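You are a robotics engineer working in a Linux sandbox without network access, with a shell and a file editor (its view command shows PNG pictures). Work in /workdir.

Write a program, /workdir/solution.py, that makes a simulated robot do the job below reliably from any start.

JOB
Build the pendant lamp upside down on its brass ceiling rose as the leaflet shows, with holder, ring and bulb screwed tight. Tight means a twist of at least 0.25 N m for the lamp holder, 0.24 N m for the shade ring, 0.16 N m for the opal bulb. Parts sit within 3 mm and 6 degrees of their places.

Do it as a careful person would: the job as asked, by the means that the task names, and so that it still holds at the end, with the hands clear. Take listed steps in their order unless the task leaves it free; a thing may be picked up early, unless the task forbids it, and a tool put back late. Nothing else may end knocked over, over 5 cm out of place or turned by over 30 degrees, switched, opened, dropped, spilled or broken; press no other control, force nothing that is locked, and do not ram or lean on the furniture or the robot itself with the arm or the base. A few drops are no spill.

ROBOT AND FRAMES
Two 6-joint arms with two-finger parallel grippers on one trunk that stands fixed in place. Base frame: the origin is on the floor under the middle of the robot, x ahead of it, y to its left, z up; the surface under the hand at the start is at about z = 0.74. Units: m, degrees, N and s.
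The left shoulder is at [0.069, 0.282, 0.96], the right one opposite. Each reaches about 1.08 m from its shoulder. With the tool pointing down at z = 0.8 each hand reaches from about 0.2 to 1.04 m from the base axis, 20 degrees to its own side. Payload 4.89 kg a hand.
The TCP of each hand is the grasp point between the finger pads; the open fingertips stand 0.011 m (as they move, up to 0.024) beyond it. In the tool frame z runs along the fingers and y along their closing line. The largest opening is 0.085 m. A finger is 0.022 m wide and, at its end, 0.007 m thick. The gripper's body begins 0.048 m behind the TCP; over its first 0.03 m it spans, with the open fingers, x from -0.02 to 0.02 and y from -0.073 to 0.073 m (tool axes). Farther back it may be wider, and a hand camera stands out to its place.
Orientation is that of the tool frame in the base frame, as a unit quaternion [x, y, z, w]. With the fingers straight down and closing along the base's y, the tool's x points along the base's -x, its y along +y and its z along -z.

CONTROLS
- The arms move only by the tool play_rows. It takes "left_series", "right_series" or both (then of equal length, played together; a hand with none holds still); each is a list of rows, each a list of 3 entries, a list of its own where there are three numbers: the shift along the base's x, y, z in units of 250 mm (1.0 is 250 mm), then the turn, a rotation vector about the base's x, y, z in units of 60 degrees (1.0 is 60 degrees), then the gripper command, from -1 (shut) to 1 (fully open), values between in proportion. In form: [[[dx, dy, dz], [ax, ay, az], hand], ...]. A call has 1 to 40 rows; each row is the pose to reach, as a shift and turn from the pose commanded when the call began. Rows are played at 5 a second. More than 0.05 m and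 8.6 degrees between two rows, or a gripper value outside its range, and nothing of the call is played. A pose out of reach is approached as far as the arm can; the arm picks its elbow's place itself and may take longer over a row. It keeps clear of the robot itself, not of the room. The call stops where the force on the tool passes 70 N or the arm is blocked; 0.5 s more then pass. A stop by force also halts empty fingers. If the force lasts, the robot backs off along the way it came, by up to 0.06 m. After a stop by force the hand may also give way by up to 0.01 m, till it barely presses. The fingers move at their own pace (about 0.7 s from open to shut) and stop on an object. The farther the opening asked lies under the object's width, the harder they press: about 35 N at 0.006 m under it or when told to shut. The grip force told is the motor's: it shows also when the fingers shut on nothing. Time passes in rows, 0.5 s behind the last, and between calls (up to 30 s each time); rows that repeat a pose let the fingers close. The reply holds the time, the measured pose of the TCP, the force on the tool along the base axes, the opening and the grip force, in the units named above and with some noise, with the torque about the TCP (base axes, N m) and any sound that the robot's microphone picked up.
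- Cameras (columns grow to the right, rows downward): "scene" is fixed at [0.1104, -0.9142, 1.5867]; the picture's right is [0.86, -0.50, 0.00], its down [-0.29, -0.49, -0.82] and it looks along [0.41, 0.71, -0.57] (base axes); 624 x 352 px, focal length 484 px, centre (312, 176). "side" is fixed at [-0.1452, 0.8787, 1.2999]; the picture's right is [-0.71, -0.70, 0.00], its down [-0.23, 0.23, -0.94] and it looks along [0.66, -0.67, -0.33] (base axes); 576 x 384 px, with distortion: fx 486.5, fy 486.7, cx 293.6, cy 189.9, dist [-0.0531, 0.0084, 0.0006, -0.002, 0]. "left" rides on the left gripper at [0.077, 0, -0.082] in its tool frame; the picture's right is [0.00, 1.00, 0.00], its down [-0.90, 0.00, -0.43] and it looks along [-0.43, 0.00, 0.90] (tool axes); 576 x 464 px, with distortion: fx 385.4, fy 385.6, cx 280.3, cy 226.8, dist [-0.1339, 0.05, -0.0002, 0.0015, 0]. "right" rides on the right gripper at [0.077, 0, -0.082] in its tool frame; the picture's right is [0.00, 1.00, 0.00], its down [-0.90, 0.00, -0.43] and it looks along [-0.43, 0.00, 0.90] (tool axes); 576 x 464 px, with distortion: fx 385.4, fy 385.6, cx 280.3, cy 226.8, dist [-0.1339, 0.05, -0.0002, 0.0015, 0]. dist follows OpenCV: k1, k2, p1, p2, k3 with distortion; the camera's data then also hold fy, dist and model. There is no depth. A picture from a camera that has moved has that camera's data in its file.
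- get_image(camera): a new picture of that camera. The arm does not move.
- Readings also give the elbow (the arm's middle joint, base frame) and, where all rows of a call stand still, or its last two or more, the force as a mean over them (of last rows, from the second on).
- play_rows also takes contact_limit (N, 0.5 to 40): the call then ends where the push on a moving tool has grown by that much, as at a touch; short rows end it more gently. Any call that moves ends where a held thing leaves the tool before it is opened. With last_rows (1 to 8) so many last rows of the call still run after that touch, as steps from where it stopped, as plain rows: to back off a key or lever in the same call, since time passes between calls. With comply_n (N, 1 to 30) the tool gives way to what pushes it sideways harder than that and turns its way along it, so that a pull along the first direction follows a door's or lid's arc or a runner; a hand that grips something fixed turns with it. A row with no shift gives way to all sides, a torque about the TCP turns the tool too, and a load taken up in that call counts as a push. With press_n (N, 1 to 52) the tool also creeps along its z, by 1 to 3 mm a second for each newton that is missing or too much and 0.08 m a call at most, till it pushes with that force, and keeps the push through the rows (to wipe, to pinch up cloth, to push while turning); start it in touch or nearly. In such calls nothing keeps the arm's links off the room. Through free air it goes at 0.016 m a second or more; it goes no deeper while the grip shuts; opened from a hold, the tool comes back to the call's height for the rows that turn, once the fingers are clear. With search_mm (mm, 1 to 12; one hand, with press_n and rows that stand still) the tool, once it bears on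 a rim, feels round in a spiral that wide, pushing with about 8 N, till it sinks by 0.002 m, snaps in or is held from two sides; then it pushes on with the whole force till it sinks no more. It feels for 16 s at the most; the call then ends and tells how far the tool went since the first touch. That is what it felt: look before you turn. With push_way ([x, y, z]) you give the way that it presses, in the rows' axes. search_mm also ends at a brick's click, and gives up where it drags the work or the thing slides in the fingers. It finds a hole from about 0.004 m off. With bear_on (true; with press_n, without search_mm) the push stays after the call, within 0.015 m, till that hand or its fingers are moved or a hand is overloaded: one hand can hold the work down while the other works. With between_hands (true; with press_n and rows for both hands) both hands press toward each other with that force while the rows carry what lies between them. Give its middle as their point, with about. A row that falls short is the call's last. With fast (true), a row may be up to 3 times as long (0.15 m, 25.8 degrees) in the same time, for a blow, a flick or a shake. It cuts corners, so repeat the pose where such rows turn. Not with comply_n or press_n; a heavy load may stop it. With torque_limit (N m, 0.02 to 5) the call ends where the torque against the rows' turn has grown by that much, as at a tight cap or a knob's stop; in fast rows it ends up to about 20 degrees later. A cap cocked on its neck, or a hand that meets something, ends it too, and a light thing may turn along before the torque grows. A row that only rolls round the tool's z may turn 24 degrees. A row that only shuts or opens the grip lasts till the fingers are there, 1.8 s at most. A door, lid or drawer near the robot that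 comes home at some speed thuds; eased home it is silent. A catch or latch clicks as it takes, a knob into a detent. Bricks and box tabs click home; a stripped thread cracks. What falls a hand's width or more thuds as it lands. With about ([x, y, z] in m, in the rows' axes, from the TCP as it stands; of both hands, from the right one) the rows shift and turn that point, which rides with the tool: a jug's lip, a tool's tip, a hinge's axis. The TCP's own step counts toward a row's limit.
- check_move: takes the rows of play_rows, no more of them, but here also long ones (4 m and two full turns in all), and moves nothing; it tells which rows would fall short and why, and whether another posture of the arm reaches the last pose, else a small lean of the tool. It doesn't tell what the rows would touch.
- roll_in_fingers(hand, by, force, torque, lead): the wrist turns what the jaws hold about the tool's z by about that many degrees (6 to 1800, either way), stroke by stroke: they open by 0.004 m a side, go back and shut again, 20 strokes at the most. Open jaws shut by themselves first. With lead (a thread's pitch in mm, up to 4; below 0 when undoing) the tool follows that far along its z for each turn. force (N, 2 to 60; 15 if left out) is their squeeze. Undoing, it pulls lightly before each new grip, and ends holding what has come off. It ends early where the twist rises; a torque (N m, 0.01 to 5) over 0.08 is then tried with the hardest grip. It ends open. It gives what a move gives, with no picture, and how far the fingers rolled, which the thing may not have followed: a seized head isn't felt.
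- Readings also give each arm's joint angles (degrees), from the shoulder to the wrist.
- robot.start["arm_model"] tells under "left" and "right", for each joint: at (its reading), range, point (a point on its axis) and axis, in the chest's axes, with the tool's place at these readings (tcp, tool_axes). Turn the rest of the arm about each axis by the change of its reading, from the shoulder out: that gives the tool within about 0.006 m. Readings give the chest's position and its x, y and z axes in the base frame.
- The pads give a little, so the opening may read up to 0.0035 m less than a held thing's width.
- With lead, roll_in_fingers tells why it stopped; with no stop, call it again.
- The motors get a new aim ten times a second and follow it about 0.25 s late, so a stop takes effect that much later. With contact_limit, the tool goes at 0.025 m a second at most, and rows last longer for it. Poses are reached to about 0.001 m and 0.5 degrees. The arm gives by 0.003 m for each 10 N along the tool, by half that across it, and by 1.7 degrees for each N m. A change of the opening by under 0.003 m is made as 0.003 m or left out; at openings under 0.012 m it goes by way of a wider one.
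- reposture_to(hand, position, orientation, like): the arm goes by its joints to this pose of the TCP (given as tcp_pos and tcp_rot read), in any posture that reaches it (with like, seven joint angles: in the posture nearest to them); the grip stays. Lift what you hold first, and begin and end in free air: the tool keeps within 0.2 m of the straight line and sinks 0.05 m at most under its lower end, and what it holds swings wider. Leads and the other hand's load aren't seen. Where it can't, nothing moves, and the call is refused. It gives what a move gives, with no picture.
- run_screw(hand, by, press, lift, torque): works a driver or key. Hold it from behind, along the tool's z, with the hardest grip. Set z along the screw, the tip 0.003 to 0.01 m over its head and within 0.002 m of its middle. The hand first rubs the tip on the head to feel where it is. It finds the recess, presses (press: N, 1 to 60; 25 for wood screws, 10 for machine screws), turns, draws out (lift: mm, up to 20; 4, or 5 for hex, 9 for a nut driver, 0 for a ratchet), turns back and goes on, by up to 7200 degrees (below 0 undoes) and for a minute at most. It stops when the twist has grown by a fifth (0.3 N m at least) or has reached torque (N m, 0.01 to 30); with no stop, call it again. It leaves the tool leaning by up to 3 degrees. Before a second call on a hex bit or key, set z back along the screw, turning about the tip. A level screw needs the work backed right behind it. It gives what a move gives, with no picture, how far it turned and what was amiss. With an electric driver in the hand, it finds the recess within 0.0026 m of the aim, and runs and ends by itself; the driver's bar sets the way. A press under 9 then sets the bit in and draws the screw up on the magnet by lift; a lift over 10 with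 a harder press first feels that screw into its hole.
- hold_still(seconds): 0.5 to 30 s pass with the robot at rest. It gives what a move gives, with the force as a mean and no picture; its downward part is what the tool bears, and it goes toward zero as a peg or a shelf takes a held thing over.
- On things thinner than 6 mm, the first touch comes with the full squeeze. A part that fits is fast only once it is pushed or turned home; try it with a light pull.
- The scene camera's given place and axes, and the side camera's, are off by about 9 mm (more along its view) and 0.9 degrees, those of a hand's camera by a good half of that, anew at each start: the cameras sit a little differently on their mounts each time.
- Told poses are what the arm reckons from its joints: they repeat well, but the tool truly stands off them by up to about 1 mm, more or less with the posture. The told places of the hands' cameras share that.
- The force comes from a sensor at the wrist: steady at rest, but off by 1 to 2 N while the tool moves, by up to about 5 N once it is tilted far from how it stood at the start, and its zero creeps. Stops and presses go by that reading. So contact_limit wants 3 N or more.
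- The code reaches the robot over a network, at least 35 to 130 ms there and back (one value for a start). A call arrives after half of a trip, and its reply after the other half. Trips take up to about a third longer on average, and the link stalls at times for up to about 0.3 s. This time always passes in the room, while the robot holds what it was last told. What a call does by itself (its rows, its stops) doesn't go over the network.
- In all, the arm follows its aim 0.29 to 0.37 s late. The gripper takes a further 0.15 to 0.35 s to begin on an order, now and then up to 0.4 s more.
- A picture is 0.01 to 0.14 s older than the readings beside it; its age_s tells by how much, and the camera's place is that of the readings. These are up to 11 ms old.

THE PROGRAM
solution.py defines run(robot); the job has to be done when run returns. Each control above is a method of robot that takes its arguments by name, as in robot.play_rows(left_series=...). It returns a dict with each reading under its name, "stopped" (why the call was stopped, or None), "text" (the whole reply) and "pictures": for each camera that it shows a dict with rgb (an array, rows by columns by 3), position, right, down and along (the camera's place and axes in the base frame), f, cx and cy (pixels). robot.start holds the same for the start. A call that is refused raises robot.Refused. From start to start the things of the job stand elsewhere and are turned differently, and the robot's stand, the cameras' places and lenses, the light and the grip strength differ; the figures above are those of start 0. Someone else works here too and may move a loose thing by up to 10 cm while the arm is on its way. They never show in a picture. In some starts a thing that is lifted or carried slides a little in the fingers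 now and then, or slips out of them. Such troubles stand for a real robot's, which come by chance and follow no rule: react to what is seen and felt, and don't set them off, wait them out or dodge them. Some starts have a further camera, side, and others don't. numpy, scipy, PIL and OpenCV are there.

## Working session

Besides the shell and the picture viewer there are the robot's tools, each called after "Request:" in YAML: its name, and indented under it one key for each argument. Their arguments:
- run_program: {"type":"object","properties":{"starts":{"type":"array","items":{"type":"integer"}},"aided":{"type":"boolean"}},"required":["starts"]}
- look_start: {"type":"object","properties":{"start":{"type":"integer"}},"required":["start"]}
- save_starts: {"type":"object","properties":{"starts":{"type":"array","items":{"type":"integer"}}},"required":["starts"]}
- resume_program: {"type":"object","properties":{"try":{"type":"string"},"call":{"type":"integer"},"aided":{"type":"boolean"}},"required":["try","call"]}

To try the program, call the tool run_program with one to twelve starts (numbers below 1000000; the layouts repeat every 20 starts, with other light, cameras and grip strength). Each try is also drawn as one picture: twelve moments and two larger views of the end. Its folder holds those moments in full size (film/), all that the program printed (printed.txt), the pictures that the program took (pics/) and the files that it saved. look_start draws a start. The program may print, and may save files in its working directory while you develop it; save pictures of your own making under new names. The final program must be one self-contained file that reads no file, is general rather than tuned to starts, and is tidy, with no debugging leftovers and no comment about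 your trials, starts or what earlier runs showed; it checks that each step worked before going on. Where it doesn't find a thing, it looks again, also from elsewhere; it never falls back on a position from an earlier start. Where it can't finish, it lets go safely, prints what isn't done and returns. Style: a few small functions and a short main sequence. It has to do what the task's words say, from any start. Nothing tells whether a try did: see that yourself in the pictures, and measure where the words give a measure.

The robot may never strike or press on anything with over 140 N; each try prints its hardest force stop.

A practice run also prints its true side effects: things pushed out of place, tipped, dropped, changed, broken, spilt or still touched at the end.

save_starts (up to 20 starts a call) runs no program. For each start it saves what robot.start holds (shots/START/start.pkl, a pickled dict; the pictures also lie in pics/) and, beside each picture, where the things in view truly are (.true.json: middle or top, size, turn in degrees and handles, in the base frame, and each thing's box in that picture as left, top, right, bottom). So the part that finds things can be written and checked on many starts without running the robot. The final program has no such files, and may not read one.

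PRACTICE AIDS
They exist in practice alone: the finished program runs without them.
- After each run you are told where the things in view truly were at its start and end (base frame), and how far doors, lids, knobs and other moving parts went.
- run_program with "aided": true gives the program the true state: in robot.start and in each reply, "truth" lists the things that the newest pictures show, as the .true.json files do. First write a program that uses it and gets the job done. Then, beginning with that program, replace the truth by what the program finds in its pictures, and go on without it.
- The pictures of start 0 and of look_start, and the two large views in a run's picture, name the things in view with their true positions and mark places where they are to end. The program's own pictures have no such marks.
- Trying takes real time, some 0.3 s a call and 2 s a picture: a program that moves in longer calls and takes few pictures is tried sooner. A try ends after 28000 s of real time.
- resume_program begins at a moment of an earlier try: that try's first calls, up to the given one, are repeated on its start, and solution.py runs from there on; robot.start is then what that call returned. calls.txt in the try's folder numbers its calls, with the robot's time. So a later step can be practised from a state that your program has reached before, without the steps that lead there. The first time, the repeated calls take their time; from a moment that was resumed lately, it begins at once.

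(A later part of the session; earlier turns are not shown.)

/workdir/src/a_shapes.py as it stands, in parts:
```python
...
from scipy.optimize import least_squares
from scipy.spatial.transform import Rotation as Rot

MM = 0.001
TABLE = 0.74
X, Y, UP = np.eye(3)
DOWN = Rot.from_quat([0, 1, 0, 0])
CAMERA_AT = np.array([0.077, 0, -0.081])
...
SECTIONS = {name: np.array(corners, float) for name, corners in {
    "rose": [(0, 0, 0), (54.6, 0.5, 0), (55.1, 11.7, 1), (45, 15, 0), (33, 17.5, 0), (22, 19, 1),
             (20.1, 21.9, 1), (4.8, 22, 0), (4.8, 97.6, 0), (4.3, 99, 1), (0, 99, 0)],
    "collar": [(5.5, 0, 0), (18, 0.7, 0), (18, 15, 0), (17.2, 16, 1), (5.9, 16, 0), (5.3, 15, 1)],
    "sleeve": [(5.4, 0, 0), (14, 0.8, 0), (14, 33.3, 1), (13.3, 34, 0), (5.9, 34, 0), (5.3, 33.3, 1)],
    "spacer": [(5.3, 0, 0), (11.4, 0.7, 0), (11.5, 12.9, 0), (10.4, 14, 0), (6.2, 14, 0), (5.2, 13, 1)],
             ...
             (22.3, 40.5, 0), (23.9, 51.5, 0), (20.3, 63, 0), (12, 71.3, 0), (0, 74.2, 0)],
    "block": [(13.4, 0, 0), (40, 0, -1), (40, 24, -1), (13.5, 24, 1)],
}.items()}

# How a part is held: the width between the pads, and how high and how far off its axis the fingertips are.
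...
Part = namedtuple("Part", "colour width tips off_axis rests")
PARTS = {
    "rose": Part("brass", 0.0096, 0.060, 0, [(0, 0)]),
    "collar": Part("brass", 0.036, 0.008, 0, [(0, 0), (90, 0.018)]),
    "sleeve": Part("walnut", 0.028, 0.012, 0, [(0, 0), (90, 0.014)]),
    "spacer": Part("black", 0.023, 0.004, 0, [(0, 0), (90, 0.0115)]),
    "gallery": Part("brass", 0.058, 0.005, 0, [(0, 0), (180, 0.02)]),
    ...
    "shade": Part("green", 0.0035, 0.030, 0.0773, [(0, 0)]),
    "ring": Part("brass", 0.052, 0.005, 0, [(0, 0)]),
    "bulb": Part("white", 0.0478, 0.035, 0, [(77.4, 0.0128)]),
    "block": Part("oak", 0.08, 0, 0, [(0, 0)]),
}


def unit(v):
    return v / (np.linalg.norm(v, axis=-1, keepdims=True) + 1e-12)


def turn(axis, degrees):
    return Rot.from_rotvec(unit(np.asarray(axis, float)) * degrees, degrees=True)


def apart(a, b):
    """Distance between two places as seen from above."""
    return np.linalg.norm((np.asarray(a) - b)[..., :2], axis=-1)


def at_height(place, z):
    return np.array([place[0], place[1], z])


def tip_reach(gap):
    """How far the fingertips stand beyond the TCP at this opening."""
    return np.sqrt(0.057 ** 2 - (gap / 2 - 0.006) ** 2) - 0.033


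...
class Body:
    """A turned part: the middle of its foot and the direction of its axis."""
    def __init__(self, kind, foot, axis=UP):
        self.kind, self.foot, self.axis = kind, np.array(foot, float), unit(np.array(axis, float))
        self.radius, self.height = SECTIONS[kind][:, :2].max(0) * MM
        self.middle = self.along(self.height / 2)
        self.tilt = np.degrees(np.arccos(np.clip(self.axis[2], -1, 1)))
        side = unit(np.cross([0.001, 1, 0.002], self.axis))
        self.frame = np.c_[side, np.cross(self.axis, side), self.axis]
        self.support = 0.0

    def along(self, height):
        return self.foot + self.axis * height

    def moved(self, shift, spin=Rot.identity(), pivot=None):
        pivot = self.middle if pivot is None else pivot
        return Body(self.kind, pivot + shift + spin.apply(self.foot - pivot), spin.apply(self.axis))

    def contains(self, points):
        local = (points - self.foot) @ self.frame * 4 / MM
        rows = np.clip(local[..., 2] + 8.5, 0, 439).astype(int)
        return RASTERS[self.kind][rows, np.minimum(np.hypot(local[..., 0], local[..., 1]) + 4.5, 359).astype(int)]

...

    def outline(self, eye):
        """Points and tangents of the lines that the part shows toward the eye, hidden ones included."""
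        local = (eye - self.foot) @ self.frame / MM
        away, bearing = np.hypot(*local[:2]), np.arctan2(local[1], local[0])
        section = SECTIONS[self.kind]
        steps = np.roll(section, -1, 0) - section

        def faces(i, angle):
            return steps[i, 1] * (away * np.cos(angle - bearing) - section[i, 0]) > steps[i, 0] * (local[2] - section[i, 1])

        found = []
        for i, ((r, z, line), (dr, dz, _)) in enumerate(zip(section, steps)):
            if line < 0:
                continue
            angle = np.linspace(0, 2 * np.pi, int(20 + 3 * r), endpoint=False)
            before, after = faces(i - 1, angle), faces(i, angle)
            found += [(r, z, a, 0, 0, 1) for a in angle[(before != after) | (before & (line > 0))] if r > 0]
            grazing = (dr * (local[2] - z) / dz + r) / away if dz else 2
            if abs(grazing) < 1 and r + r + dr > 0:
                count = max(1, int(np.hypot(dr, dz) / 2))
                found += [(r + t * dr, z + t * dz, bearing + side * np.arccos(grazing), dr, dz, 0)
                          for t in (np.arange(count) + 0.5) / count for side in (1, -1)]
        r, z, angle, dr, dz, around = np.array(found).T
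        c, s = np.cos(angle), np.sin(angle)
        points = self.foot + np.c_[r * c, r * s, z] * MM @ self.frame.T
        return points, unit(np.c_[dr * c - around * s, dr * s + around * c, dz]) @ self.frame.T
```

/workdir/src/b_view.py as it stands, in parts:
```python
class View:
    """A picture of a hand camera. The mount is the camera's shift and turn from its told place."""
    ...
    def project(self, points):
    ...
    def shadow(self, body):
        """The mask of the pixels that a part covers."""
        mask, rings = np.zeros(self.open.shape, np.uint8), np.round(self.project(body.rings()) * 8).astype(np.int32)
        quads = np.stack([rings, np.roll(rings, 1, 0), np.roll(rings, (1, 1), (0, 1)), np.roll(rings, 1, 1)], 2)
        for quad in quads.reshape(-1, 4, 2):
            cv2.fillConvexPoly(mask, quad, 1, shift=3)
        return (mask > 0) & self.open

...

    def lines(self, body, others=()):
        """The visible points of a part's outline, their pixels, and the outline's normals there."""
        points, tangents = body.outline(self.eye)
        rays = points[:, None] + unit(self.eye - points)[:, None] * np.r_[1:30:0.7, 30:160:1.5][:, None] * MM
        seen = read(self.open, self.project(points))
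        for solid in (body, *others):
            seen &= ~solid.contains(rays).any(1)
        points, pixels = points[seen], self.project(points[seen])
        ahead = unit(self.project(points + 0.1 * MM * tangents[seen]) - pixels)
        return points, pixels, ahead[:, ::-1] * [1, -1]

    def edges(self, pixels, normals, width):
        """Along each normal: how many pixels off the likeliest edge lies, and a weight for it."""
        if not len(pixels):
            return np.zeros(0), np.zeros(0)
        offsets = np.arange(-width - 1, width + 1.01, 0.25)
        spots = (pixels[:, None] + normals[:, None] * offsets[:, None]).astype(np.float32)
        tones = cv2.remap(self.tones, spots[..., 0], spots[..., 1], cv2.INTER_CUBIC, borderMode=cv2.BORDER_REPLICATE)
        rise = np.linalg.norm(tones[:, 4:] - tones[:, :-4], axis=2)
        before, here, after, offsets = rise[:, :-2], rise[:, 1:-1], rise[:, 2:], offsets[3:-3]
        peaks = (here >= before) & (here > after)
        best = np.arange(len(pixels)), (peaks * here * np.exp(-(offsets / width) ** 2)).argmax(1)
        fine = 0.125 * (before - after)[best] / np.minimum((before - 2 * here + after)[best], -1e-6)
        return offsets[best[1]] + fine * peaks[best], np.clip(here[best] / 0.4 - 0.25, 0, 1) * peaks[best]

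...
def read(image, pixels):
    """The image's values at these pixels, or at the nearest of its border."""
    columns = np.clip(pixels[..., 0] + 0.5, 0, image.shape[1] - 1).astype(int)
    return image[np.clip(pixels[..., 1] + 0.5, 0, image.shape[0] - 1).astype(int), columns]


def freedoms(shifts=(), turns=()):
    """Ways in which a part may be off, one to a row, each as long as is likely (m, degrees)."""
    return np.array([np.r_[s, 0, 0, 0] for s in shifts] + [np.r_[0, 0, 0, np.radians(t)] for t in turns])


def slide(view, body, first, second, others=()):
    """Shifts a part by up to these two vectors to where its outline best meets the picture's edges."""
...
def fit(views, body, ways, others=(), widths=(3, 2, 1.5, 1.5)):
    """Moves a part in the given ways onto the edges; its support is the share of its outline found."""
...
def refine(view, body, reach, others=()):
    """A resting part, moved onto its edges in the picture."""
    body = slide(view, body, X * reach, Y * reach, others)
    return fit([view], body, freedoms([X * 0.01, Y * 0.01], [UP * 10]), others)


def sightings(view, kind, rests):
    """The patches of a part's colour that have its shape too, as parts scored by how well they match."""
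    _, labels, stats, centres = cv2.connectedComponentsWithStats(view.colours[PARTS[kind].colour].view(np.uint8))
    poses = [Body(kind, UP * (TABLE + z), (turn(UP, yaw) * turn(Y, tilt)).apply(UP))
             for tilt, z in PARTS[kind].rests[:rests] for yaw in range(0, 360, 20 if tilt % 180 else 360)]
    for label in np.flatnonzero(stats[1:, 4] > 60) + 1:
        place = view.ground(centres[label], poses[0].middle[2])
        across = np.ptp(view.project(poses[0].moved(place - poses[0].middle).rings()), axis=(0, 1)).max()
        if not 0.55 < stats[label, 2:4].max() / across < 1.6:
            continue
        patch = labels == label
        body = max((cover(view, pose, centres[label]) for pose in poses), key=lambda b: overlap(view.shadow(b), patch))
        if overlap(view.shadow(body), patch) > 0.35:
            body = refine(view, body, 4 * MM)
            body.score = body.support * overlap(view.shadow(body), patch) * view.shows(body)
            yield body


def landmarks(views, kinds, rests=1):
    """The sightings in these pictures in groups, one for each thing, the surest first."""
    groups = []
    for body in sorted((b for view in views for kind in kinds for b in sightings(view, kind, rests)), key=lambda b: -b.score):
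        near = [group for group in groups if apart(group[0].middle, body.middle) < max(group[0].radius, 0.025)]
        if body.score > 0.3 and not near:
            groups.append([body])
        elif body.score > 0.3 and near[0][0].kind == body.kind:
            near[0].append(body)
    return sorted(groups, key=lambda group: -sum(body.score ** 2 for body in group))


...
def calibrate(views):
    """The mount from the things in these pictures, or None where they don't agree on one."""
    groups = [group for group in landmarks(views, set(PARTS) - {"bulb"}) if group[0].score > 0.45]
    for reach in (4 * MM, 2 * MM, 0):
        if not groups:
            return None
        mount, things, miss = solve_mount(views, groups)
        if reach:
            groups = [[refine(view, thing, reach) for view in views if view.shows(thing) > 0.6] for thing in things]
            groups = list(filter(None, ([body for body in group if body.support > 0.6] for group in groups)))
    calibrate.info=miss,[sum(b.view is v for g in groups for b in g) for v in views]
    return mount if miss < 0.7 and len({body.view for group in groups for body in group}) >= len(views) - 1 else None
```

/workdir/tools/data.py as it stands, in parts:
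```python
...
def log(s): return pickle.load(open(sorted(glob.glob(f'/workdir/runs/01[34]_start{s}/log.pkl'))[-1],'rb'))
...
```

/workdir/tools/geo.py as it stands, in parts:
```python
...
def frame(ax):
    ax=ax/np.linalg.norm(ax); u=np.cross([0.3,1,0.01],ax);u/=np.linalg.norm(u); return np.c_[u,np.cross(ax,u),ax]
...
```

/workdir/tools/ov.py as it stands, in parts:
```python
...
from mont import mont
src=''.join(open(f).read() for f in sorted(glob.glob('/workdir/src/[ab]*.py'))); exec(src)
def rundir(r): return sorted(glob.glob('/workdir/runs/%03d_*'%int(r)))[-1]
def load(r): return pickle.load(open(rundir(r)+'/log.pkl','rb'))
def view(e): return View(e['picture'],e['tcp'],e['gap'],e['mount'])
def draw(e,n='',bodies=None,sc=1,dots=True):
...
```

```bash
cd /workdir && python3 - <<'E'
s=open('src/a_shapes.py').read()
s=s.replace("from scipy.spatial.transform","from scipy.spatial import cKDTree\nfrom scipy.spatial.transform")
s=s.replace('''(40, 24, -1), (13.5, 24, 1)],
''','''(40, 24, -1), (13.5, 24, 1)],
    "board": [(0, 0, 0), (55, 0, 0), (55, 12, 0), (0, 12, 0)],
''')
s=s.replace('''"block": Part("oak", 0.08, 0, 0, [(0, 0)]),
}
''','''"block": Part("oak", 0.06, 0.03, 0, [(0, 0)]),
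}

# The leaflet's steps. Heights over the table: the mouth that the part's foot has to pass, where the foot
# comes to rest when lowered, and its seat. Screwed parts have a pitch and a least twist.
Step = namedtuple("Step", "kind mouth rest seat pitch twist", defaults=(0, 0))
STEPS = [
    Step("collar", 0.099, 0.022, 0.022),
    Step("sleeve", 0.099, 0.038, 0.038),
    Step("spacer", 0.099, 0.072, 0.072),
    Step("gallery", 0.099, 0.086, 0.086),
    Step("holder", 0.099, 0.0936, 0.089, 0.001, 0.25),
    Step("gasket", 0.145, 0.146, 0.114),
    Step("shade", 0.145, 0.118, 0.118),
    Step("gasket", 0.145, 0.146, 0.122),
    Step("ring", 0.145, 0.137, 0.126, 0.0025, 0.24),
    Step("bulb", 0.145, 0.138, 0.127, 0.0036, 0.16),
]
INTO_BLOCK = Step("bulb", 0.024, 0.008, 0.004)
''')
s=s.replace('"ring": Part("brass", 0.052, 0.005','"ring": Part("brass", 0.052, 0.006')
s=s.replace('''        self.support = 0.0
''','''        self.support, self.score, self.view = 0.0, 0.0, None
''')
s=s.replace('''    def outline(self''','''    def skin(self):
        """Points round the middle of every face."""
        rings = self.rings()
        return ((rings + np.roll(rings, 1, 0)) / 2).reshape(-1, 3)

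    def outline(self''')
s=s.rstrip('\n')+'''


def resting(kind, count=None):
    """A part in each of the first so many of its rests, pointing all ways."""
    return [Body(kind, UP * (TABLE + z), (turn(UP, yaw) * turn(Y, tilt)).apply(UP))
            for tilt, z in PARTS[kind].rests[:count] for yaw in range(0, 360, 20 if tilt % 180 else 360)]


def cloud(bodies):
    return np.vstack([np.r_[body.rings().reshape(-1, 3), body.skin()] for body in bodies])


'''
open('src/a_shapes.py','w').write(s)

s=open('src/b_view.py').read()
a=s.index('    def lines(self'); b=s.index('    def edges(self')
s=s[:a]+'''    def sees(self, points, solids):
        """Which points are hidden neither by the gripper nor by these parts."""
        rays = points[:, None] + unit(self.eye - points)[:, None] * np.r_[1:30:0.7, 30:160:1.5][:, None] * MM
        seen = read(self.open, self.project(points))
        for solid in solids:
            seen[seen] = ~solid.contains(rays[seen]).any(1)
        return seen

    def paint(self, body, others=()):
        """The share of a part's visible faces that has its colour."""
        points = body.skin()
        points = points[self.sees(points, [body, *others])]
        return read(self.colours[PARTS[body.kind].colour], self.project(points)).sum() / max(len(points), 1)

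    def lines(self, body, others=()):
        """The visible points of a part's outline, their pixels, and the outline's normals there."""
        points, tangents = body.outline(self.eye)
        seen = self.sees(points, [body, *others])
        points, pixels = points[seen], self.project(points[seen])
        ahead = unit(self.project(points + 0.1 * MM * tangents[seen]) - pixels)
        return points, pixels, ahead[:, ::-1] * [1, -1]

'''+s[b:]
s=s.replace('''def sightings(view, kind, rests):''','''def sightings(view, poses):''')
s=s.replace('''view.colours[PARTS[kind].colour].view(np.uint8))
    poses = [Body(kind, UP * (TABLE + z), (turn(UP, yaw) * turn(Y, tilt)).apply(UP))
             for tilt, z in PARTS[kind].rests[:rests] for yaw in range(0, 360, 20 if tilt % 180 else 360)]
''','''view.colours[PARTS[poses[0].kind].colour].view(np.uint8))
''')
s=s.replace("sightings(view, kind, rests))","sightings(view, resting(kind, rests)))")
s=s.replace("    calibrate.info=miss,[sum(b.view is v for g in groups for b in g) for v in views]\n","")
open('src/b_view.py','w').write(s)
E
cat > src/c_arm.py <<'E'
class Trouble(Exception):
    """A step didn't work."""


def need(condition, complaint):
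    if not condition:
        raise Trouble(complaint)


class Arm:
    """One arm, moved by absolute poses of its TCP. What it holds is a part in the tool's frame."""

    def __init__(self, robot, side):
        self.robot, self.side, self.sign = robot, side, 1 if side == "left" else -1
        self.mount, self.grey, self.held = np.zeros(6), None, None
        self.note(robot.start)
        self.aim, self.aim_rot, self.opening = self.pos, self.rot, self.gap
        self.shoulder = np.add(robot.start["arm_model"][side]["point"][0], robot.start["chest position"])
        self.home = self.shoulder + [0.42, 0.06 * self.sign, 0.12]

    def note(self, reply):
        def reading(name):
            return np.array(reply[f"{self.side}_{name}"], float)
        self.reply = reply
        self.pos, self.rot = reading("tcp_pos"), Rot.from_quat(reading("tcp_rot"))
        self.force, self.torque = reading("wrist_force"), reading("ft_torque")
        self.gap, self.squeeze = float(reading("finger_gap")), float(reading("grip_force"))
        self.wrist = self.sign * reading("joint angles")[-1]

    def posture(self, pos, rot):
        """How far a pose stretches the two long links, and how far it turns the wrist to the left."""
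        back, _, ahead = rot.as_matrix().T
        centre = pos - 0.242 * ahead - self.shoulder
        bearing = np.arctan2(centre[1], centre[0]) + self.sign * np.arcsin(0.133 / max(apart(centre, 0), 0.14))
        across = np.array([-np.sin(bearing), np.cos(bearing), 0])
        link = unit(np.cross(ahead, across))
        wrist = np.arctan2(np.cross(link, back) @ ahead, -link @ back)
        return np.linalg.norm(np.cross(centre - 0.1 * link, across)), np.degrees(wrist)

    def strain(self, pos, rot):
        """How awkward a pose is; 100 and more where it is out of reach."""
        stretch, wrist = self.posture(pos, rot)
        return stretch + 100 * max(stretch - 0.785, 0) + (wrist / 120) ** 2 + 100 * (stretch > 0.808 or abs(wrist) > 168)

    def in_reach(self, pos, rot):
        """This place, drawn toward the shoulder as far as need be."""
        inward = unit(at_height(self.shoulder - pos, 0))
        return pos + inward * 1.1 * max(self.posture(pos, rot)[0] - 0.8, 0)

    def play(self, steps, **options):
        """Plays (shift, turn in degrees) rows from the aimed pose; tells whether all were played."""
        grip = float(np.clip(self.opening / 0.0425 - 1, -1, 1))
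        rows = [[(shift / 0.25).tolist(), (spin / 60).tolist(), grip] for shift, spin in steps]
        self.note(self.robot.play_rows(**{f"{self.side}_series": rows}, **options))
        self.aim, self.aim_rot = self.aim + steps[-1][0], Rot.from_rotvec(steps[-1][1], degrees=True) * self.aim_rot
        strayed = np.linalg.norm(self.aim - self.pos) > 1.5 * MM or (self.aim_rot * self.rot.inv()).magnitude() > 0.02
        if self.reply["stopped"] or (strayed and np.linalg.norm(self.force) < 3):
            self.aim, self.aim_rot = self.pos, self.rot
        elif "press_n" in options:
            self.aim = self.pos - UP * (1 + 0.3 * self.force[2]) * MM
        return not self.reply["stopped"]

    def go(self, pos, rot=None, speed=0.2, **options):
        """Goes straight to a pose. With a contact limit, it tells whether it went all the way."""
        rot = self.aim_rot if rot is None else rot
        while True:
            shift, spin = pos - self.aim, (rot * self.aim_rot.inv()).as_rotvec(degrees=True)
            count = int(max(np.linalg.norm(shift) / speed, np.linalg.norm(spin) / 40) * 5) + 1
            done = self.play([(shift * i / count, spin * i / count) for i in range(1, min(count, 40) + 1)], **options)
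            need(done or options, f"the {self.side} arm {self.reply['stopped']}")
            if count <= 40 or not done:
                return done

    def settle(self, pos, rot):
        """Goes to a pose and takes out what the joints' friction leaves."""
        self.go(pos, rot, speed=0.08)
        for _ in range(3):
            if apart(pos, self.pos) < 0.25 * MM:
                break
            self.go(self.aim + 0.8 * at_height(pos - self.pos, 0))

    def touch_down(self, z):
        """Lowers the TCP toward a height till it meets something; tells whether it got there."""
        return self.go(at_height(self.aim, z), speed=0.015, contact_limit=4)

    def spin(self, degrees, pace=20, **options):
        """Turns the tool to the left about its own axis."""
        count, axis = int(abs(degrees) / pace) + 1, -self.aim_rot.apply(UP)
        return self.play([(np.zeros(3), axis * degrees * i / count) for i in range(1, count + 1)], **options)

    def stay(self, rows=1, **options):
        return self.play([(np.zeros(3), np.zeros(3))] * rows, **options)

    def open(self, opening):
        self.opening, self.held = opening, None
        self.stay()
        self.aim, self.aim_rot = self.pos, self.rot

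    def shut_on(self, kind):
        """Shuts the fingers on a part and waits till they press."""
        part = PARTS[kind]
        self.opening = 0 if part.off_axis else part.width - (0.0045 if kind == "bulb" else 0.008)
        for rows in (1, 2, 3, 3):
            self.stay(rows)
            if rows > 1 and self.grips(kind):
                return
        raise Trouble(f"the fingers didn't get hold of the {kind}")

    def grips(self, kind):
        return self.squeeze > 8 and self.gap > 1.5 * MM and abs(self.gap - PARTS[kind].width) < 5 * MM

    def load(self):
        """What it holds, in the base frame."""
        return self.held.moved(self.pos, self.rot, np.zeros(3))

    def look(self):
        picture = self.robot.get_image(camera=self.side)["pictures"][self.side]
        view = View(picture, self.pos, self.gap, self.mount, self.grey)
        self.grey = view.grey
        return view


def crowding(tree, pos, rot, gap):
    """How near the hand, as a set of balls, comes to the table and to the points in this tree."""
    tip = tip_reach(gap)
    fingers = [(0, side * y, z, r) for y, z, r in [(gap / 2 + 0.003, tip - 0.007, 0.011), (gap / 2 + 0.005, tip - 0.025, 0.012),
                                                   (gap / 2 + 0.02, tip - 0.058, 0.019), (0.054, -0.072, 0.019)] for side in (1, -1)]
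    trunk = [(0, 0, -0.07, 0.022), (0.082, 0, -0.098, 0.022), (-0.045, 0, -0.1, 0.022)]
    balls = np.array(fingers + trunk + [(0, 0, z, 0.042) for z in (-0.13, -0.165, -0.2, -0.242)])
    centres, radii = pos + rot.apply(balls[:, :3]), balls[:, 3]
    room = min((tree.query(centres)[0] - radii).min(), (centres[4:, 2] - radii[4:]).min() - TABLE)
    return 100 * max(0.02 - room, 0) + 2000 * max(0.004 - room, 0)


E
cat > src/d_job.py <<'E'
class Bench:
    """The two arms and what is known of the table: the lamp from its rose up, and the loose things."""

    def __init__(self, robot):
        self.arms = [Arm(robot, "left"), Arm(robot, "right")]
        self.troubles = (Trouble, robot.Refused)
        self.lamp, self.loose, self.boards, self.tried = [], [], [], []

    def things(self):
        return self.lamp + self.loose + self.boards

    def known(self, kind):
        return [body for body in self.loose if body.kind == kind]

    def travel(self, arm, pos, rot):
        """Sends the other arm home and takes this one to a pose, over the top of everything."""
        for other in self.arms:
            if other is not arm and np.linalg.norm(other.pos - other.home) > 0.01:
                self.hop(other, other.home, DOWN)
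        self.hop(arm, pos, rot)

    def hop(self, arm, pos, rot):
        hang = 0.025 if arm.held is None else max(-r.apply(cloud([arm.held]))[:, 2].min() for r in (rot, arm.rot))
        ceiling = max([TABLE + 0.1] + [body.foot[2] + body.height for body in self.lamp]) + max(hang, 0.025) + 0.015
        if arm.aim[2] < ceiling:
            arm.go(arm.in_reach(at_height(arm.aim, ceiling), arm.aim_rot))
        if abs(arm.wrist) > 120 or abs(arm.posture(pos, rot)[1] - arm.wrist) > 120:
            arm.spin(-arm.wrist, pace=8 if arm.held else 20)
        arm.go(arm.in_reach(at_height(pos, max(ceiling, pos[2])), rot), rot)
        if np.linalg.norm(arm.aim - pos) > 2 * MM:
            arm.go(pos, rot)

    def survey(self, arm, sweep=0):
        """Pictures of the arm's half of the table; each sweep takes them from other places."""
        x, z, ys = [(0.62, 0.45, (0.24, 0.42, 0.06)), (0.72, 0.38, (0.5, 0.32, 0.14, -0.04)), (0.52, 0.38, (0.48, 0.26, 0.02))][sweep]
        rot, views = turn(Y, 15) * DOWN, []
        arm.opening = arm.opening if arm.held else 0.085
        for y in ys:
            self.travel(arm, np.array([x, y * arm.sign, TABLE + z]) - rot.apply(CAMERA_AT), rot)
            views.append(arm.look())
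        return views

    def take_stock(self, views, rests=1):
        """Updates the loose things from these pictures; returns those that they show."""
        seen = [group[0] for group in landmarks(views, PARTS, rests) if group[0].score > 0.4]
        seen = [body for body in seen if not any(
            read(body.view.shadow(part), body.view.project(body.skin())).mean() > 0.4 for part in self.lamp)]
        for kind in PARTS:
            found = [body for body in seen if body.kind == kind]
            found += [old for old in self.known(kind) if all(apart(old.middle, new.middle) > 0.04 for new in found)]
            count = 1 + (kind == "gasket") - sum(body.kind == kind for body in self.lamp)
            self.loose = [body for body in self.loose if body.kind != kind] + found[:count]
        return [body for body in seen if body in self.loose]

    def sweeps(self, near):
        """Surveys, one after the other, first by the arm that is nearer to a place."""
        for sweep in range(3):
            for arm in sorted(self.arms, key=lambda arm: apart(arm.shoulder, near)):
                yield self.survey(arm, sweep)

    def search(self, kind, near=X):
        for views in self.sweeps(near):
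            if any(body.kind == kind for body in self.take_stock(views, None)):
                return
        raise Trouble(f"the {kind} is nowhere to be seen")


def get_bearings(bench):
    """Learns how each hand's camera sits on its mount, and where the things are."""
    pictures = []
    for arm in bench.arms:
        bench.hop(arm, arm.home, DOWN)
    for arm in bench.arms:
        for sweep in range(3):
            views = bench.survey(arm, sweep)
            things = sorted((group[0] for group in landmarks(views, ("rose", "gallery", "block", "ring"))), key=lambda b: b.kind != "rose")
            for thing in things[sweep:sweep + 1]:
                hub = arm.in_reach(at_height(thing.foot, TABLE + 0.2), DOWN) - UP * 0.055
                for yaw in (-80, 0, 80):
                    bench.travel(arm, hub, turn(UP, yaw) * DOWN)
                    views.append(arm.look())
            mount = calibrate(views) if things[sweep:] else None
            if mount is not None:
                break
        need(mount is not None, f"the {arm.side} camera's pictures don't agree")
        arm.mount = mount
        pictures += [View(view.picture, view.tcp, view.gap, mount, view.grey) for view in views]
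    bench.take_stock(pictures)
    bench.boards = [Body("board", at_height(gasket.foot, TABLE)) for gasket in bench.known("gasket")]


def spread(kind):
    """The opening with which the fingers go round a part."""
    return PARTS[kind].width + (0.011 if kind == "gasket" else 0.02)


def grasps(body):
    """Poses of the TCP in which a part can be taken, each with a cost."""
    part = PARTS[body.kind]
    if 45 < body.tilt < 135:
        heading = turn(UP, np.degrees(np.arctan2(body.axis[1], body.axis[0])))
        for lean in range(0, 50, 10):
            for flip in (0, 180):
                rot = heading * turn(Y, lean) * turn(UP, flip) * DOWN
                beyond = tip_reach(part.width) - (0.013 if body.kind == "bulb" else 0.003)
                yield body.along(min(part.tips + 0.0165, body.height - 0.002)) - rot.apply(UP) * beyond, rot, (40 - lean) / 8 + flip / 30
        return
    for lean in (0, -6, -12, -18, -26, 12, 24):
        for yaw in range(0, 360, 15):
            rot = turn(UP, yaw) * turn(Y, lean) * DOWN
            tips = body.middle + UP * (part.tips - body.height / 2 + 0.008 * abs(np.sin(np.radians(lean))))
            for side in {part.off_axis, -part.off_axis}:
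                yield tips + rot.apply([0, side, -tip_reach(part.width)]), rot, abs(lean) / 5


def upright_pose(held, foot, yaw):
    """The pose of the TCP that stands a held part upright at a place."""
    rot = turn(UP, yaw) * Rot.align_vectors([UP], [DOWN.apply(held.axis)])[0] * DOWN
    return foot - rot.apply(held.foot), rot


def plan_grasp(bench, body, goal):
    """The arm and the pose with which a part is best taken, to be stood up at the goal."""
    points = cloud([thing for thing in bench.things() if thing is not body] + [Body("board", -UP)])
    tree, options = cKDTree(points[abs(points[:, 2] - TABLE) > body.foot[2] - TABLE - 0.002 if body.kind == "gasket" else ...]), []
    for pos, rot, cost in grasps(body):
        cost += crowding(tree, pos, rot, spread(body.kind)) + sum((rot * old.inv()).magnitude() < 0.4 for old in bench.tried)
        held = body.moved(-pos, rot.inv(), pos)
        ends = [upright_pose(held, goal, yaw) for yaw in (-60, -20, 20, 60)]
        for arm in bench.arms:
            strain = arm.strain(pos + UP * 0.06, rot) + min(arm.strain(*end) for end in ends)
            options.append((cost + strain, arm, pos, rot))
    cost, *best = min(options, key=lambda option: option[0])
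    need(cost < 100, f"the {body.kind} is out of reach")
    return best


def recognise(view, body, others):
    """The part in a close picture, in whichever rest it lies near its supposed place, or None."""
    found = [refine(view, body, 8 * MM, others)]
    if found[0].support < 0.75:
        found += [refine(view, new, MM, others) for new in sightings(view, resting(body.kind)) if apart(new.middle, body.middle) < 0.04]
    best = max(found, key=lambda new: new.support)
    return best if best.support > 0.5 and view.paint(best, others) > 0.35 else None


def approach(bench, kind, goal=None):
    """Brings an open hand over a loose part and looks; returns the arm, the part and the pose to take it in."""
    for _ in range(5):
        if not bench.known(kind):
            bench.search(kind)
        old = min(bench.known(kind), key=lambda body: apart(body.middle, X if goal is None else goal))
        arm, pos, rot = plan_grasp(bench, old, old.foot if goal is None else goal)
        arm.opening = spread(kind)
        bench.travel(arm, at_height(pos, cloud([old])[:, 2].max() + 0.055), rot)
        body = recognise(arm.look(), old, bench.lamp + bench.known("block") * (kind == "bulb"))
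        bench.loose.remove(old)
        if body is None:
            bench.search(kind, old.middle)
            continue
        bench.loose.append(body)
        if apart(body.middle, old.middle) < 0.008 and body.axis @ old.axis > 0.98:
            spin = Rot.align_vectors([body.axis], [old.axis])[0]
            return arm, body, body.foot + spin.apply(pos - old.foot), spin * rot
    raise Trouble(f"the {kind} isn't where it seems to be")


def pick(bench, kind, goal):
    """Takes a loose part up; returns the arm that holds it."""
    arm, body, pos, rot = approach(bench, kind, goal)
    bench.tried.append(rot)
    above = at_height(pos, arm.pos[2])
    arm.settle(above - UP * 0.02, rot)
    arm.touch_down(pos[2])
    need(arm.pos[2] < pos[2] + 3 * MM, f"the fingers met something on their way to the {kind}")
    arm.shut_on(kind)
    arm.held, arm.source = body.moved(-arm.pos, arm.rot.inv(), arm.pos), (pos, rot)
    arm.go(above, speed=0.06)
    need(arm.grips(kind), f"the {kind} slipped out of the fingers")
    return arm


def check_hold(arm, view, others):
    """Measures how the part now sits in the fingers; returns it in the base frame."""
    x, y, z = view.tool.as_matrix().T
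    old, best = arm.held.moved(view.tcp, view.tool, np.zeros(3)), None
    for sag, swing in [(0, 0)] + [(sag, swing) for sag in (0, 4 * MM, 8 * MM) for swing in (0, -10, 10)][1:]:
        guess = slide(view, old.moved(-UP * sag, turn(y, swing), view.tcp + z * 0.015), x * 4 * MM, y * 2 * MM, others)
        guess = fit([view], guess, freedoms([x * 3 * MM, y * 2 * MM, z * 2 * MM], [y * 3, x]), others)
        best = guess if best is None or guess.support > best.support + 0.05 else best
        if best.support > 0.7:
            break
    if best.support < 0.45:
        return old
    arm.held = best.moved(-view.tcp, view.tool.inv(), view.tcp)
    return best


def follow(view, stack, others=()):
    """Shifts a stack of parts to where the picture shows it; tells whether it does."""
    guide = next((i for i, body in enumerate(stack) if body.kind == "holder"), 0)
    widest, found = np.argmax([body.radius for body in stack]), False
    for i in (widest, guide):
        rest = [*stack[:i], *stack[i + 1:], *others]
        new = refine(view, stack[i], MM if found else 8 * MM, rest)
        if new.support > 0.55 and view.paint(new, rest) > 0.3:
            stack[:], found = [body.moved(new.foot - stack[i].foot) for body in stack], True
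    return found


def find_stack(bench, stack):
    """Looks over the table for a stack that has been moved."""
    widest = max(stack, key=lambda body: body.radius)
    for views in bench.sweeps(widest.foot):
        best = max((new for view in views for new in sightings(view, [widest])), key=lambda new: new.score, default=None)
        if best is not None and best.score > 0.25:
            stack[:] = [body.moved(best.foot - widest.foot) for body in stack]
            return
    raise Trouble(f"the {widest.kind} is nowhere to be seen")


def best_yaw(bench, arm, low, high):
    """The heading of the hand with which the held part is best lowered between two places."""
    tree = cKDTree(cloud([thing for thing in bench.things() if thing.kind != arm.held.kind]))
    return min(range(-150, 151, 10), key=lambda yaw: arm.strain(*upright_pose(arm.held, high, yaw))
               + crowding(tree, *upright_pose(arm.held, low, yaw), spread(arm.held.kind)) * (low[2] < TABLE + 0.02))


def line_up(bench, arm, stack, step):
    """Carries the held part to just over the stack's mouth, by what the camera shows of both."""
    for _ in range(4):
        yaw = best_yaw(bench, arm, stack[0].along(step.rest), stack[0].along(step.mouth + 0.03))
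        pose = upright_pose(arm.held, stack[0].along(step.mouth + 0.015), yaw)
        if apart(arm.pos, pose[0]) > 0.015:
            bench.travel(arm, *pose)
        arm.go(*pose, speed=0.05)
        view, seen = arm.look(), list(stack)
        need(arm.grips(step.kind), f"the {step.kind} slipped out of the fingers")
        load = check_hold(arm, view, stack)
        if not follow(view, seen, [load]):
            find_stack(bench, stack)
            continue
        steep = view.tool.apply(UP)[2] < -0.88
        if steep or apart(seen[0].foot, stack[0].foot) > 3 * MM:
            stack[:] = seen
        if load.tilt < 3 and apart(load.foot, stack[0].foot) < 5 * MM:
            return arm.settle(*upright_pose(arm.held, stack[0].along(step.mouth + 0.005), yaw))
    raise Trouble(f"the {step.kind} can't be lined up")


def insert(bench, arm, stack, step):
    """Lowers the held part onto or into the stack till it rests there, and lets go."""
    for attempt in range(4):
        line_up(bench, arm, stack, step)
        rest = arm.pos[2] - arm.load().foot[2] + TABLE + step.rest
        arm.touch_down(rest - 6 * MM)
        if arm.pos[2] > rest + 2.5 * MM and arm.grips(step.kind):
            if attempt:
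                arm.stay(3, press_n=5, search_mm=3, push_way=[0, 0, -1])
            arm.touch_down(rest - 6 * MM)
        if arm.pos[2] < rest + 2.5 * MM or not arm.grips(step.kind):
            arm.open(PARTS[step.kind].width + (0.008 if step.kind == "gasket" else 0.014))
            return
    raise Trouble(f"the {step.kind} doesn't go on")


def measure(bench, arm, step, z):
    """The step's part as the camera shows it on the lamp, looked for near this height of its foot, or None."""
    view = arm.look()
    guess = Body(step.kind, at_height(bench.lamp[0].foot, z))
    follow(view, bench.lamp, [guess])
    guess = slide(view, Body(step.kind, at_height(bench.lamp[0].foot, z)), UP * 6 * MM, view.tool.apply(Y) * MM, bench.lamp)
    body = fit([view], guess, freedoms([X * MM, Y * MM, UP * 3 * MM]), bench.lamp)
    return body if body.support > 0.45 and view.paint(body, bench.lamp) > 0.25 else None


def take_hold(arm, body, wrist):
    """Grips a part on the lamp from straight above, with the wrist wound to this angle."""
    part = PARTS[body.kind]
    arm.spin(wrist - arm.wrist)
    rot = Rot.align_vectors([-UP], [arm.aim_rot.apply(UP)])[0] * arm.aim_rot
    arm.settle(body.along(part.tips + tip_reach(part.width)), rot)
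    arm.stay(3)
    idle = arm.torque[2]
    arm.shut_on(body.kind)
    return idle


def let_go(arm, kind):
    """Takes the push off without turning back, and opens."""
    arm.go(at_height(arm.aim, max(arm.aim[2], arm.pos[2] - MM)))
    arm.open(PARTS[kind].width + 0.014)


def tighten(arm, body, twist):
    """Turns a snug part on in small steps, pressing so that the rose holds on the table; tells whether it is tight."""
    idle, z = take_hold(arm, body, 60), arm.pos[2]
    for press in np.linspace(8, 28, 21):
        arm.spin(-4, pace=2.1, press_n=float(press))
        if arm.pos[2] < z - 4 * MM:
            return False
        if arm.torque[2] - idle > 1.45 * twist:
            return True
    return False


def screw(bench, step):
    """Screws a part that rests on its thread down to its seat, and tight."""
    part, z, snug = PARTS[step.kind], TABLE + step.rest, False
    arm = min(bench.arms, key=lambda arm: apart(arm.shoulder, bench.lamp[0].foot))
    arm.opening = spread(step.kind)
    bench.travel(arm, bench.lamp[0].along(step.rest + SECTIONS[step.kind][:, 1].max() * MM + 0.03), DOWN)
    for _ in range(14):
        body = measure(bench, arm, step, z)
        need(body, f"the {step.kind} isn't on its thread")
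        z = max(body.foot[2], TABLE + step.seat)
        body = Body(step.kind, at_height(bench.lamp[0].foot, z))
        if snug and z < TABLE + step.seat + 2 * MM:
            tight = tighten(arm, body, step.twist)
            let_go(arm, step.kind)
            if tight:
                return arm
            continue
        take_hold(arm, body, 100 if snug else 160)
        if snug:
            arm.spin(60, pace=12, press_n=2)
        snug = not arm.spin(-320, pace=12, press_n=5, torque_limit=0.1)
        z -= step.pitch * (160 - arm.wrist) / 360
        let_go(arm, step.kind)
    raise Trouble(f"the {step.kind} doesn't get tight")


def pat_down(bench, arm, step):
    """Pushes a gasket down the holder with the fingertips."""
    arm.opening = 0.043
    for _ in range(2):
        over = bench.lamp[0].along(step.mouth + 0.035)
        arm.settle(over, Rot.align_vectors([-UP], [arm.aim_rot.apply(UP)])[0] * arm.aim_rot)
        arm.touch_down(TABLE + step.seat + tip_reach(arm.opening))
        arm.go(over)
        arm.spin(-90 * np.sign(arm.wrist))


def fit_part(bench, step):
    """One step of the leaflet, checked with the camera."""
    arm = pick(bench, step.kind, bench.lamp[0].along(step.mouth + 0.03))
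    insert(bench, arm, bench.lamp, step)
    if step.twist:
        arm = screw(bench, step)
    arm.go(arm.in_reach(arm.aim + UP * 0.025, arm.aim_rot), speed=0.06)
    body = measure(bench, arm, step, TABLE + step.seat)
    if step.kind == "gasket" and (body is None or body.foot[2] > TABLE + step.seat + 2 * MM):
        pat_down(bench, arm, step)
        body = measure(bench, arm, step, TABLE + step.seat)
    need(body and abs(body.foot[2] - TABLE - step.seat) < 2.5 * MM, f"the {step.kind} isn't on its seat")
    bench.loose.remove(min(bench.known(step.kind), key=lambda old: apart(old.middle, body.foot)))
    bench.lamp.append(Body(step.kind, bench.lamp[0].along(step.seat)))


def stand_bulb(bench):
    """Stands the bulb in its wooden block, from where it can be taken from above."""
    block = [approach(bench, "block")[1]]
    arm = pick(bench, "bulb", block[0].along(0.06))
    insert(bench, arm, block, INTO_BLOCK)
    bench.loose = [body for body in bench.loose if body.kind not in ("bulb", "block")]
    bench.loose += block + [Body("bulb", block[0].along(INTO_BLOCK.seat))]


def building_site(bench, rose):
    """A free place near the rose that the arms reach well and where the shade won't hang over the later parts."""
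    others = [thing for thing in bench.things() if thing is not rose]
    middles = np.array([thing.middle for thing in bench.things()])
    xs, ys = (np.arange(low + 0.03, high - 0.03, 0.005) for low, high in zip(middles.min(0)[:2], middles.max(0)[:2]))
    spots = np.array([(x, y, TABLE) for x in xs for y in ys]).reshape(-1, 3)
    spots = np.r_[[rose.foot], spots[cKDTree(cloud(others)[:, :2]).query(spots[:, :2])[0] > rose.radius + 0.015]]
    reach = np.array([apart(spots, arm.shoulder) for arm in bench.arms])
    cost = apart(spots, rose.foot) + 3 * np.maximum(reach.max(0) - 0.87, 0) + 30 * np.maximum(reach.min(0) - 0.85, 0)
    for kind in ("ring", "block", "gasket"):
        room = np.max([apart(spots, body.middle) for body in bench.known(kind)] or [1], axis=0)
        cost += 10 * np.maximum(0.15 - room, 0)
    cost[1:] += 0.04
    return spots[cost.argmin()]


def set_down(bench, arm, pos, rot):
    bench.travel(arm, pos + UP * 0.025, rot)
    arm.touch_down(pos[2] - 4 * MM)
    arm.open(spread(arm.held.kind))
    arm.go(arm.aim + UP * 0.04)


def place_rose(bench):
    """Leaves the rose where there is room to build on it, or else moves it there."""
    rose = approach(bench, "rose")[1]
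    site = building_site(bench, rose)
    if apart(site, rose.foot) > MM:
        arm = pick(bench, "rose", site + UP * 0.06)
        set_down(bench, arm, *upright_pose(arm.held, site, best_yaw(bench, arm, site, site)))
        bench.loose = [body for body in bench.loose if body.kind != "rose"] + [Body("rose", site)]
        rose = approach(bench, "rose")[1]
    bench.loose.remove(rose)
    bench.lamp.append(rose)


def free_hands(bench):
    """Puts back what a hand still holds, and opens both."""
    for arm in bench.arms:
        if arm.held is not None and arm.squeeze > 8 and arm.gap > 1.5 * MM:
            set_down(bench, arm, *arm.source)
        else:
            arm.open(min(arm.gap + 0.012, 0.085))


def retire(bench):
    free_hands(bench)
    for arm in bench.arms:
        bench.hop(arm, arm.home, DOWN)


def persist(bench, task, *details):
    """Tries a task a few times; tells whether it was done."""
    bench.tried = []
    for attempt in range(5):
        try:
            if attempt:
                free_hands(bench)
            task(bench, *details)
            return True
        except bench.troubles as trouble:
            print(f"Trouble: {trouble}.")
    return False


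def run(robot):
    bench = Bench(robot)
    todo = list(STEPS)
    if all(persist(bench, task) for task in (get_bearings, place_rose, stand_bulb)):
        while todo and persist(bench, fit_part, todo[0]):
            todo.pop(0)
    persist(bench, retire)
    print("Not fitted: " + ", ".join(step.kind for step in todo) + "." if todo else "The lamp is built.")
E
cat > tools/dev.py <<'E'

# ---------------------------------------------------------------- development aids
import pickle, time, functools, builtins
np.set_printoptions(suppress=True, precision=4, linewidth=200)
LOG, TRACE, NOW = [], [], [0]
def say(*a): TRACE.append(f'{NOW[0]:.0f} '+' '.join(str(x) for x in a))
def print(*a): say('PRINT', *a); builtins.print(*[str(x)[:110] for x in a])
_look = Arm.look
def _logged_look(self):
    gi = self.robot.get_image; box = {}
    class Spy:
        @staticmethod
        def get_image(camera): box.update(gi(camera=camera)); return box
    real, self.robot = self.robot, Spy
    try: v = _look(self)
    finally: self.robot = real
    v.n = len(LOG)
    LOG.append(dict(picture=v.picture, tcp=v.tcp, gap=v.gap, mount=self.mount.copy(), grey=v.grey, side=self.side, t=self.reply['t'], bodies=[], truth=box.get('truth')))
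    say('  look', v.n)
    return v
Arm.look = _logged_look
def mark(v, *bodies):
    if hasattr(v, 'n'): LOG[v.n]['bodies'] += [(b.kind, b.foot, b.axis, b.support) for b in bodies if b is not None]
def state(a):
    return ' '.join(str(x) for x in (a.side[0], (a.pos*1000).round(1), 'tilt', round(float(np.degrees(np.arccos(min(1,-a.rot.apply(UP)[2])))),1), 'F', a.force, 'T', a.torque[2], 'gap', round(a.gap*1000, 1), a.squeeze, 'w', a.wrist, (a.reply['stopped'] or '').replace('stopped in row','stop').replace(' hand)',')')[:120], extra(a.reply)))
def show(a, tag=''): say(tag, state(a))
def extra(r):
    return ' | '.join(l for l in r['text'].split('\n') if not l.startswith(('left_', 'right_', 't:', 'chest', 'stopped')) and 'joints allow' not in l)[:200]
_play = Arm.play; CALLS = [0]
def _logged_play(self, steps, **o):
    r = _play(self, steps, **o); NOW[0] = self.reply['t']; CALLS[0] += 1
    say('    play', CALLS[0]+len(LOG), ','.join(f'{k[:5]}={v}' for k, v in o.items()), state(self)); return r
Arm.play = _logged_play
Body.__repr__ = lambda b: f"<{b.kind} {((b.foot-UP*TABLE)*1000).round(1)}" + (f" ax {b.axis.round(3)}" if b.tilt > .01 else '') + f" s{b.support:.2f}>"
Arm.__repr__ = lambda a: a.side
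def wrap(name, after=None):
    f = globals().get(name)
    if f is None: return
    @functools.wraps(f)
    def g(*a, **k):
        if after is None: say('>>', name, *[x.kind if isinstance(x, Step) else x for x in a if isinstance(x, (str, Step, Arm))])
        r = f(*a, **k)
        if after: after(r, *a)
        return r
    globals()[name] = g
for n in 'get_bearings pick insert screw tighten pat_down fit_part stand_bulb place_rose set_down find_stack retire free_hands'.split(): wrap(n)
wrap('recognise', lambda r, v, b, o: (mark(v, r or b), say('  recognise', b, r, r and round(v.paint(r, o), 2))))
wrap('check_hold', lambda r, a, v, o: (mark(v, r), say('  hold', r, a.held)))
wrap('follow', lambda r, v, s, o=(): (mark(v, *s), say('  follow', r, s[0])))
wrap('measure', lambda r, b, *a: (r and mark(r.view, r), say('  measure', r, r and round(r.view.paint(r, b.lamp), 2))))
wrap('calibrate', lambda r, v: say('  mount', None if r is None else (r*1000).round(1)))
wrap('building_site', lambda r, b, rose: say('  site', r, rose, b.loose))
wrap('plan_grasp', lambda r, b, body, g: say('  plan', body, r[0], r[1], (r[2]*DOWN.inv()).as_euler('ZYX', degrees=True).round(), np.round(r[0].posture(r[1], r[2]), 3)))
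_run = run
def run(robot):
    t0 = time.process_time()
    try:
        _run(robot)
    finally:
        say('cpu', round(time.process_time()-t0))
        for e in LOG: e['picture'] = dict(e['picture'], rgb=cv2.imencode('.png', e['picture']['rgb'])[1])
        pickle.dump(LOG, open('log.pkl', 'wb')); open('trace.txt', 'w').write('\n'.join(TRACE)+'\n')
E
cat > mk.sh <<'E'
#!/bin/bash
cd /workdir; cat src/a_*.py src/b_*.py src/c_*.py src/d_*.py "$@" tools/dev.py > solution.py; python3 -m py_compile solution.py
E
python3 - <<'E'
s=open('/workdir/tools/ov.py').read()
s=s.replace("src/[ab]*.py","src/[abcd]*.py")
s=s.replace("""def rundir(r): return sorted(glob.glob('/workdir/runs/%03d_*'%int(r)))[-1]
def load(r): return pickle.load(open(rundir(r)+'/log.pkl','rb'))""","""def rundir(r): return sorted(glob.glob('/workdir/runs/'+(str(r) if '_' in str(r) else f'*_start{r}')))[-1]
def load(r):
    L=pickle.load(open(rundir(r)+'/log.pkl','rb'))
    for e in L:
        if e['picture']['rgb'].ndim<3: e['picture']['rgb']=cv2.imdecode(e['picture']['rgb'],1)
    return L""").replace("e['gap'],e['mount'])","e['gap'],e['mount'],e.get('grey'))")
open('/workdir/tools/ov.py','w').write(s)
E
./mk.sh
```

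```text
(no output)
```

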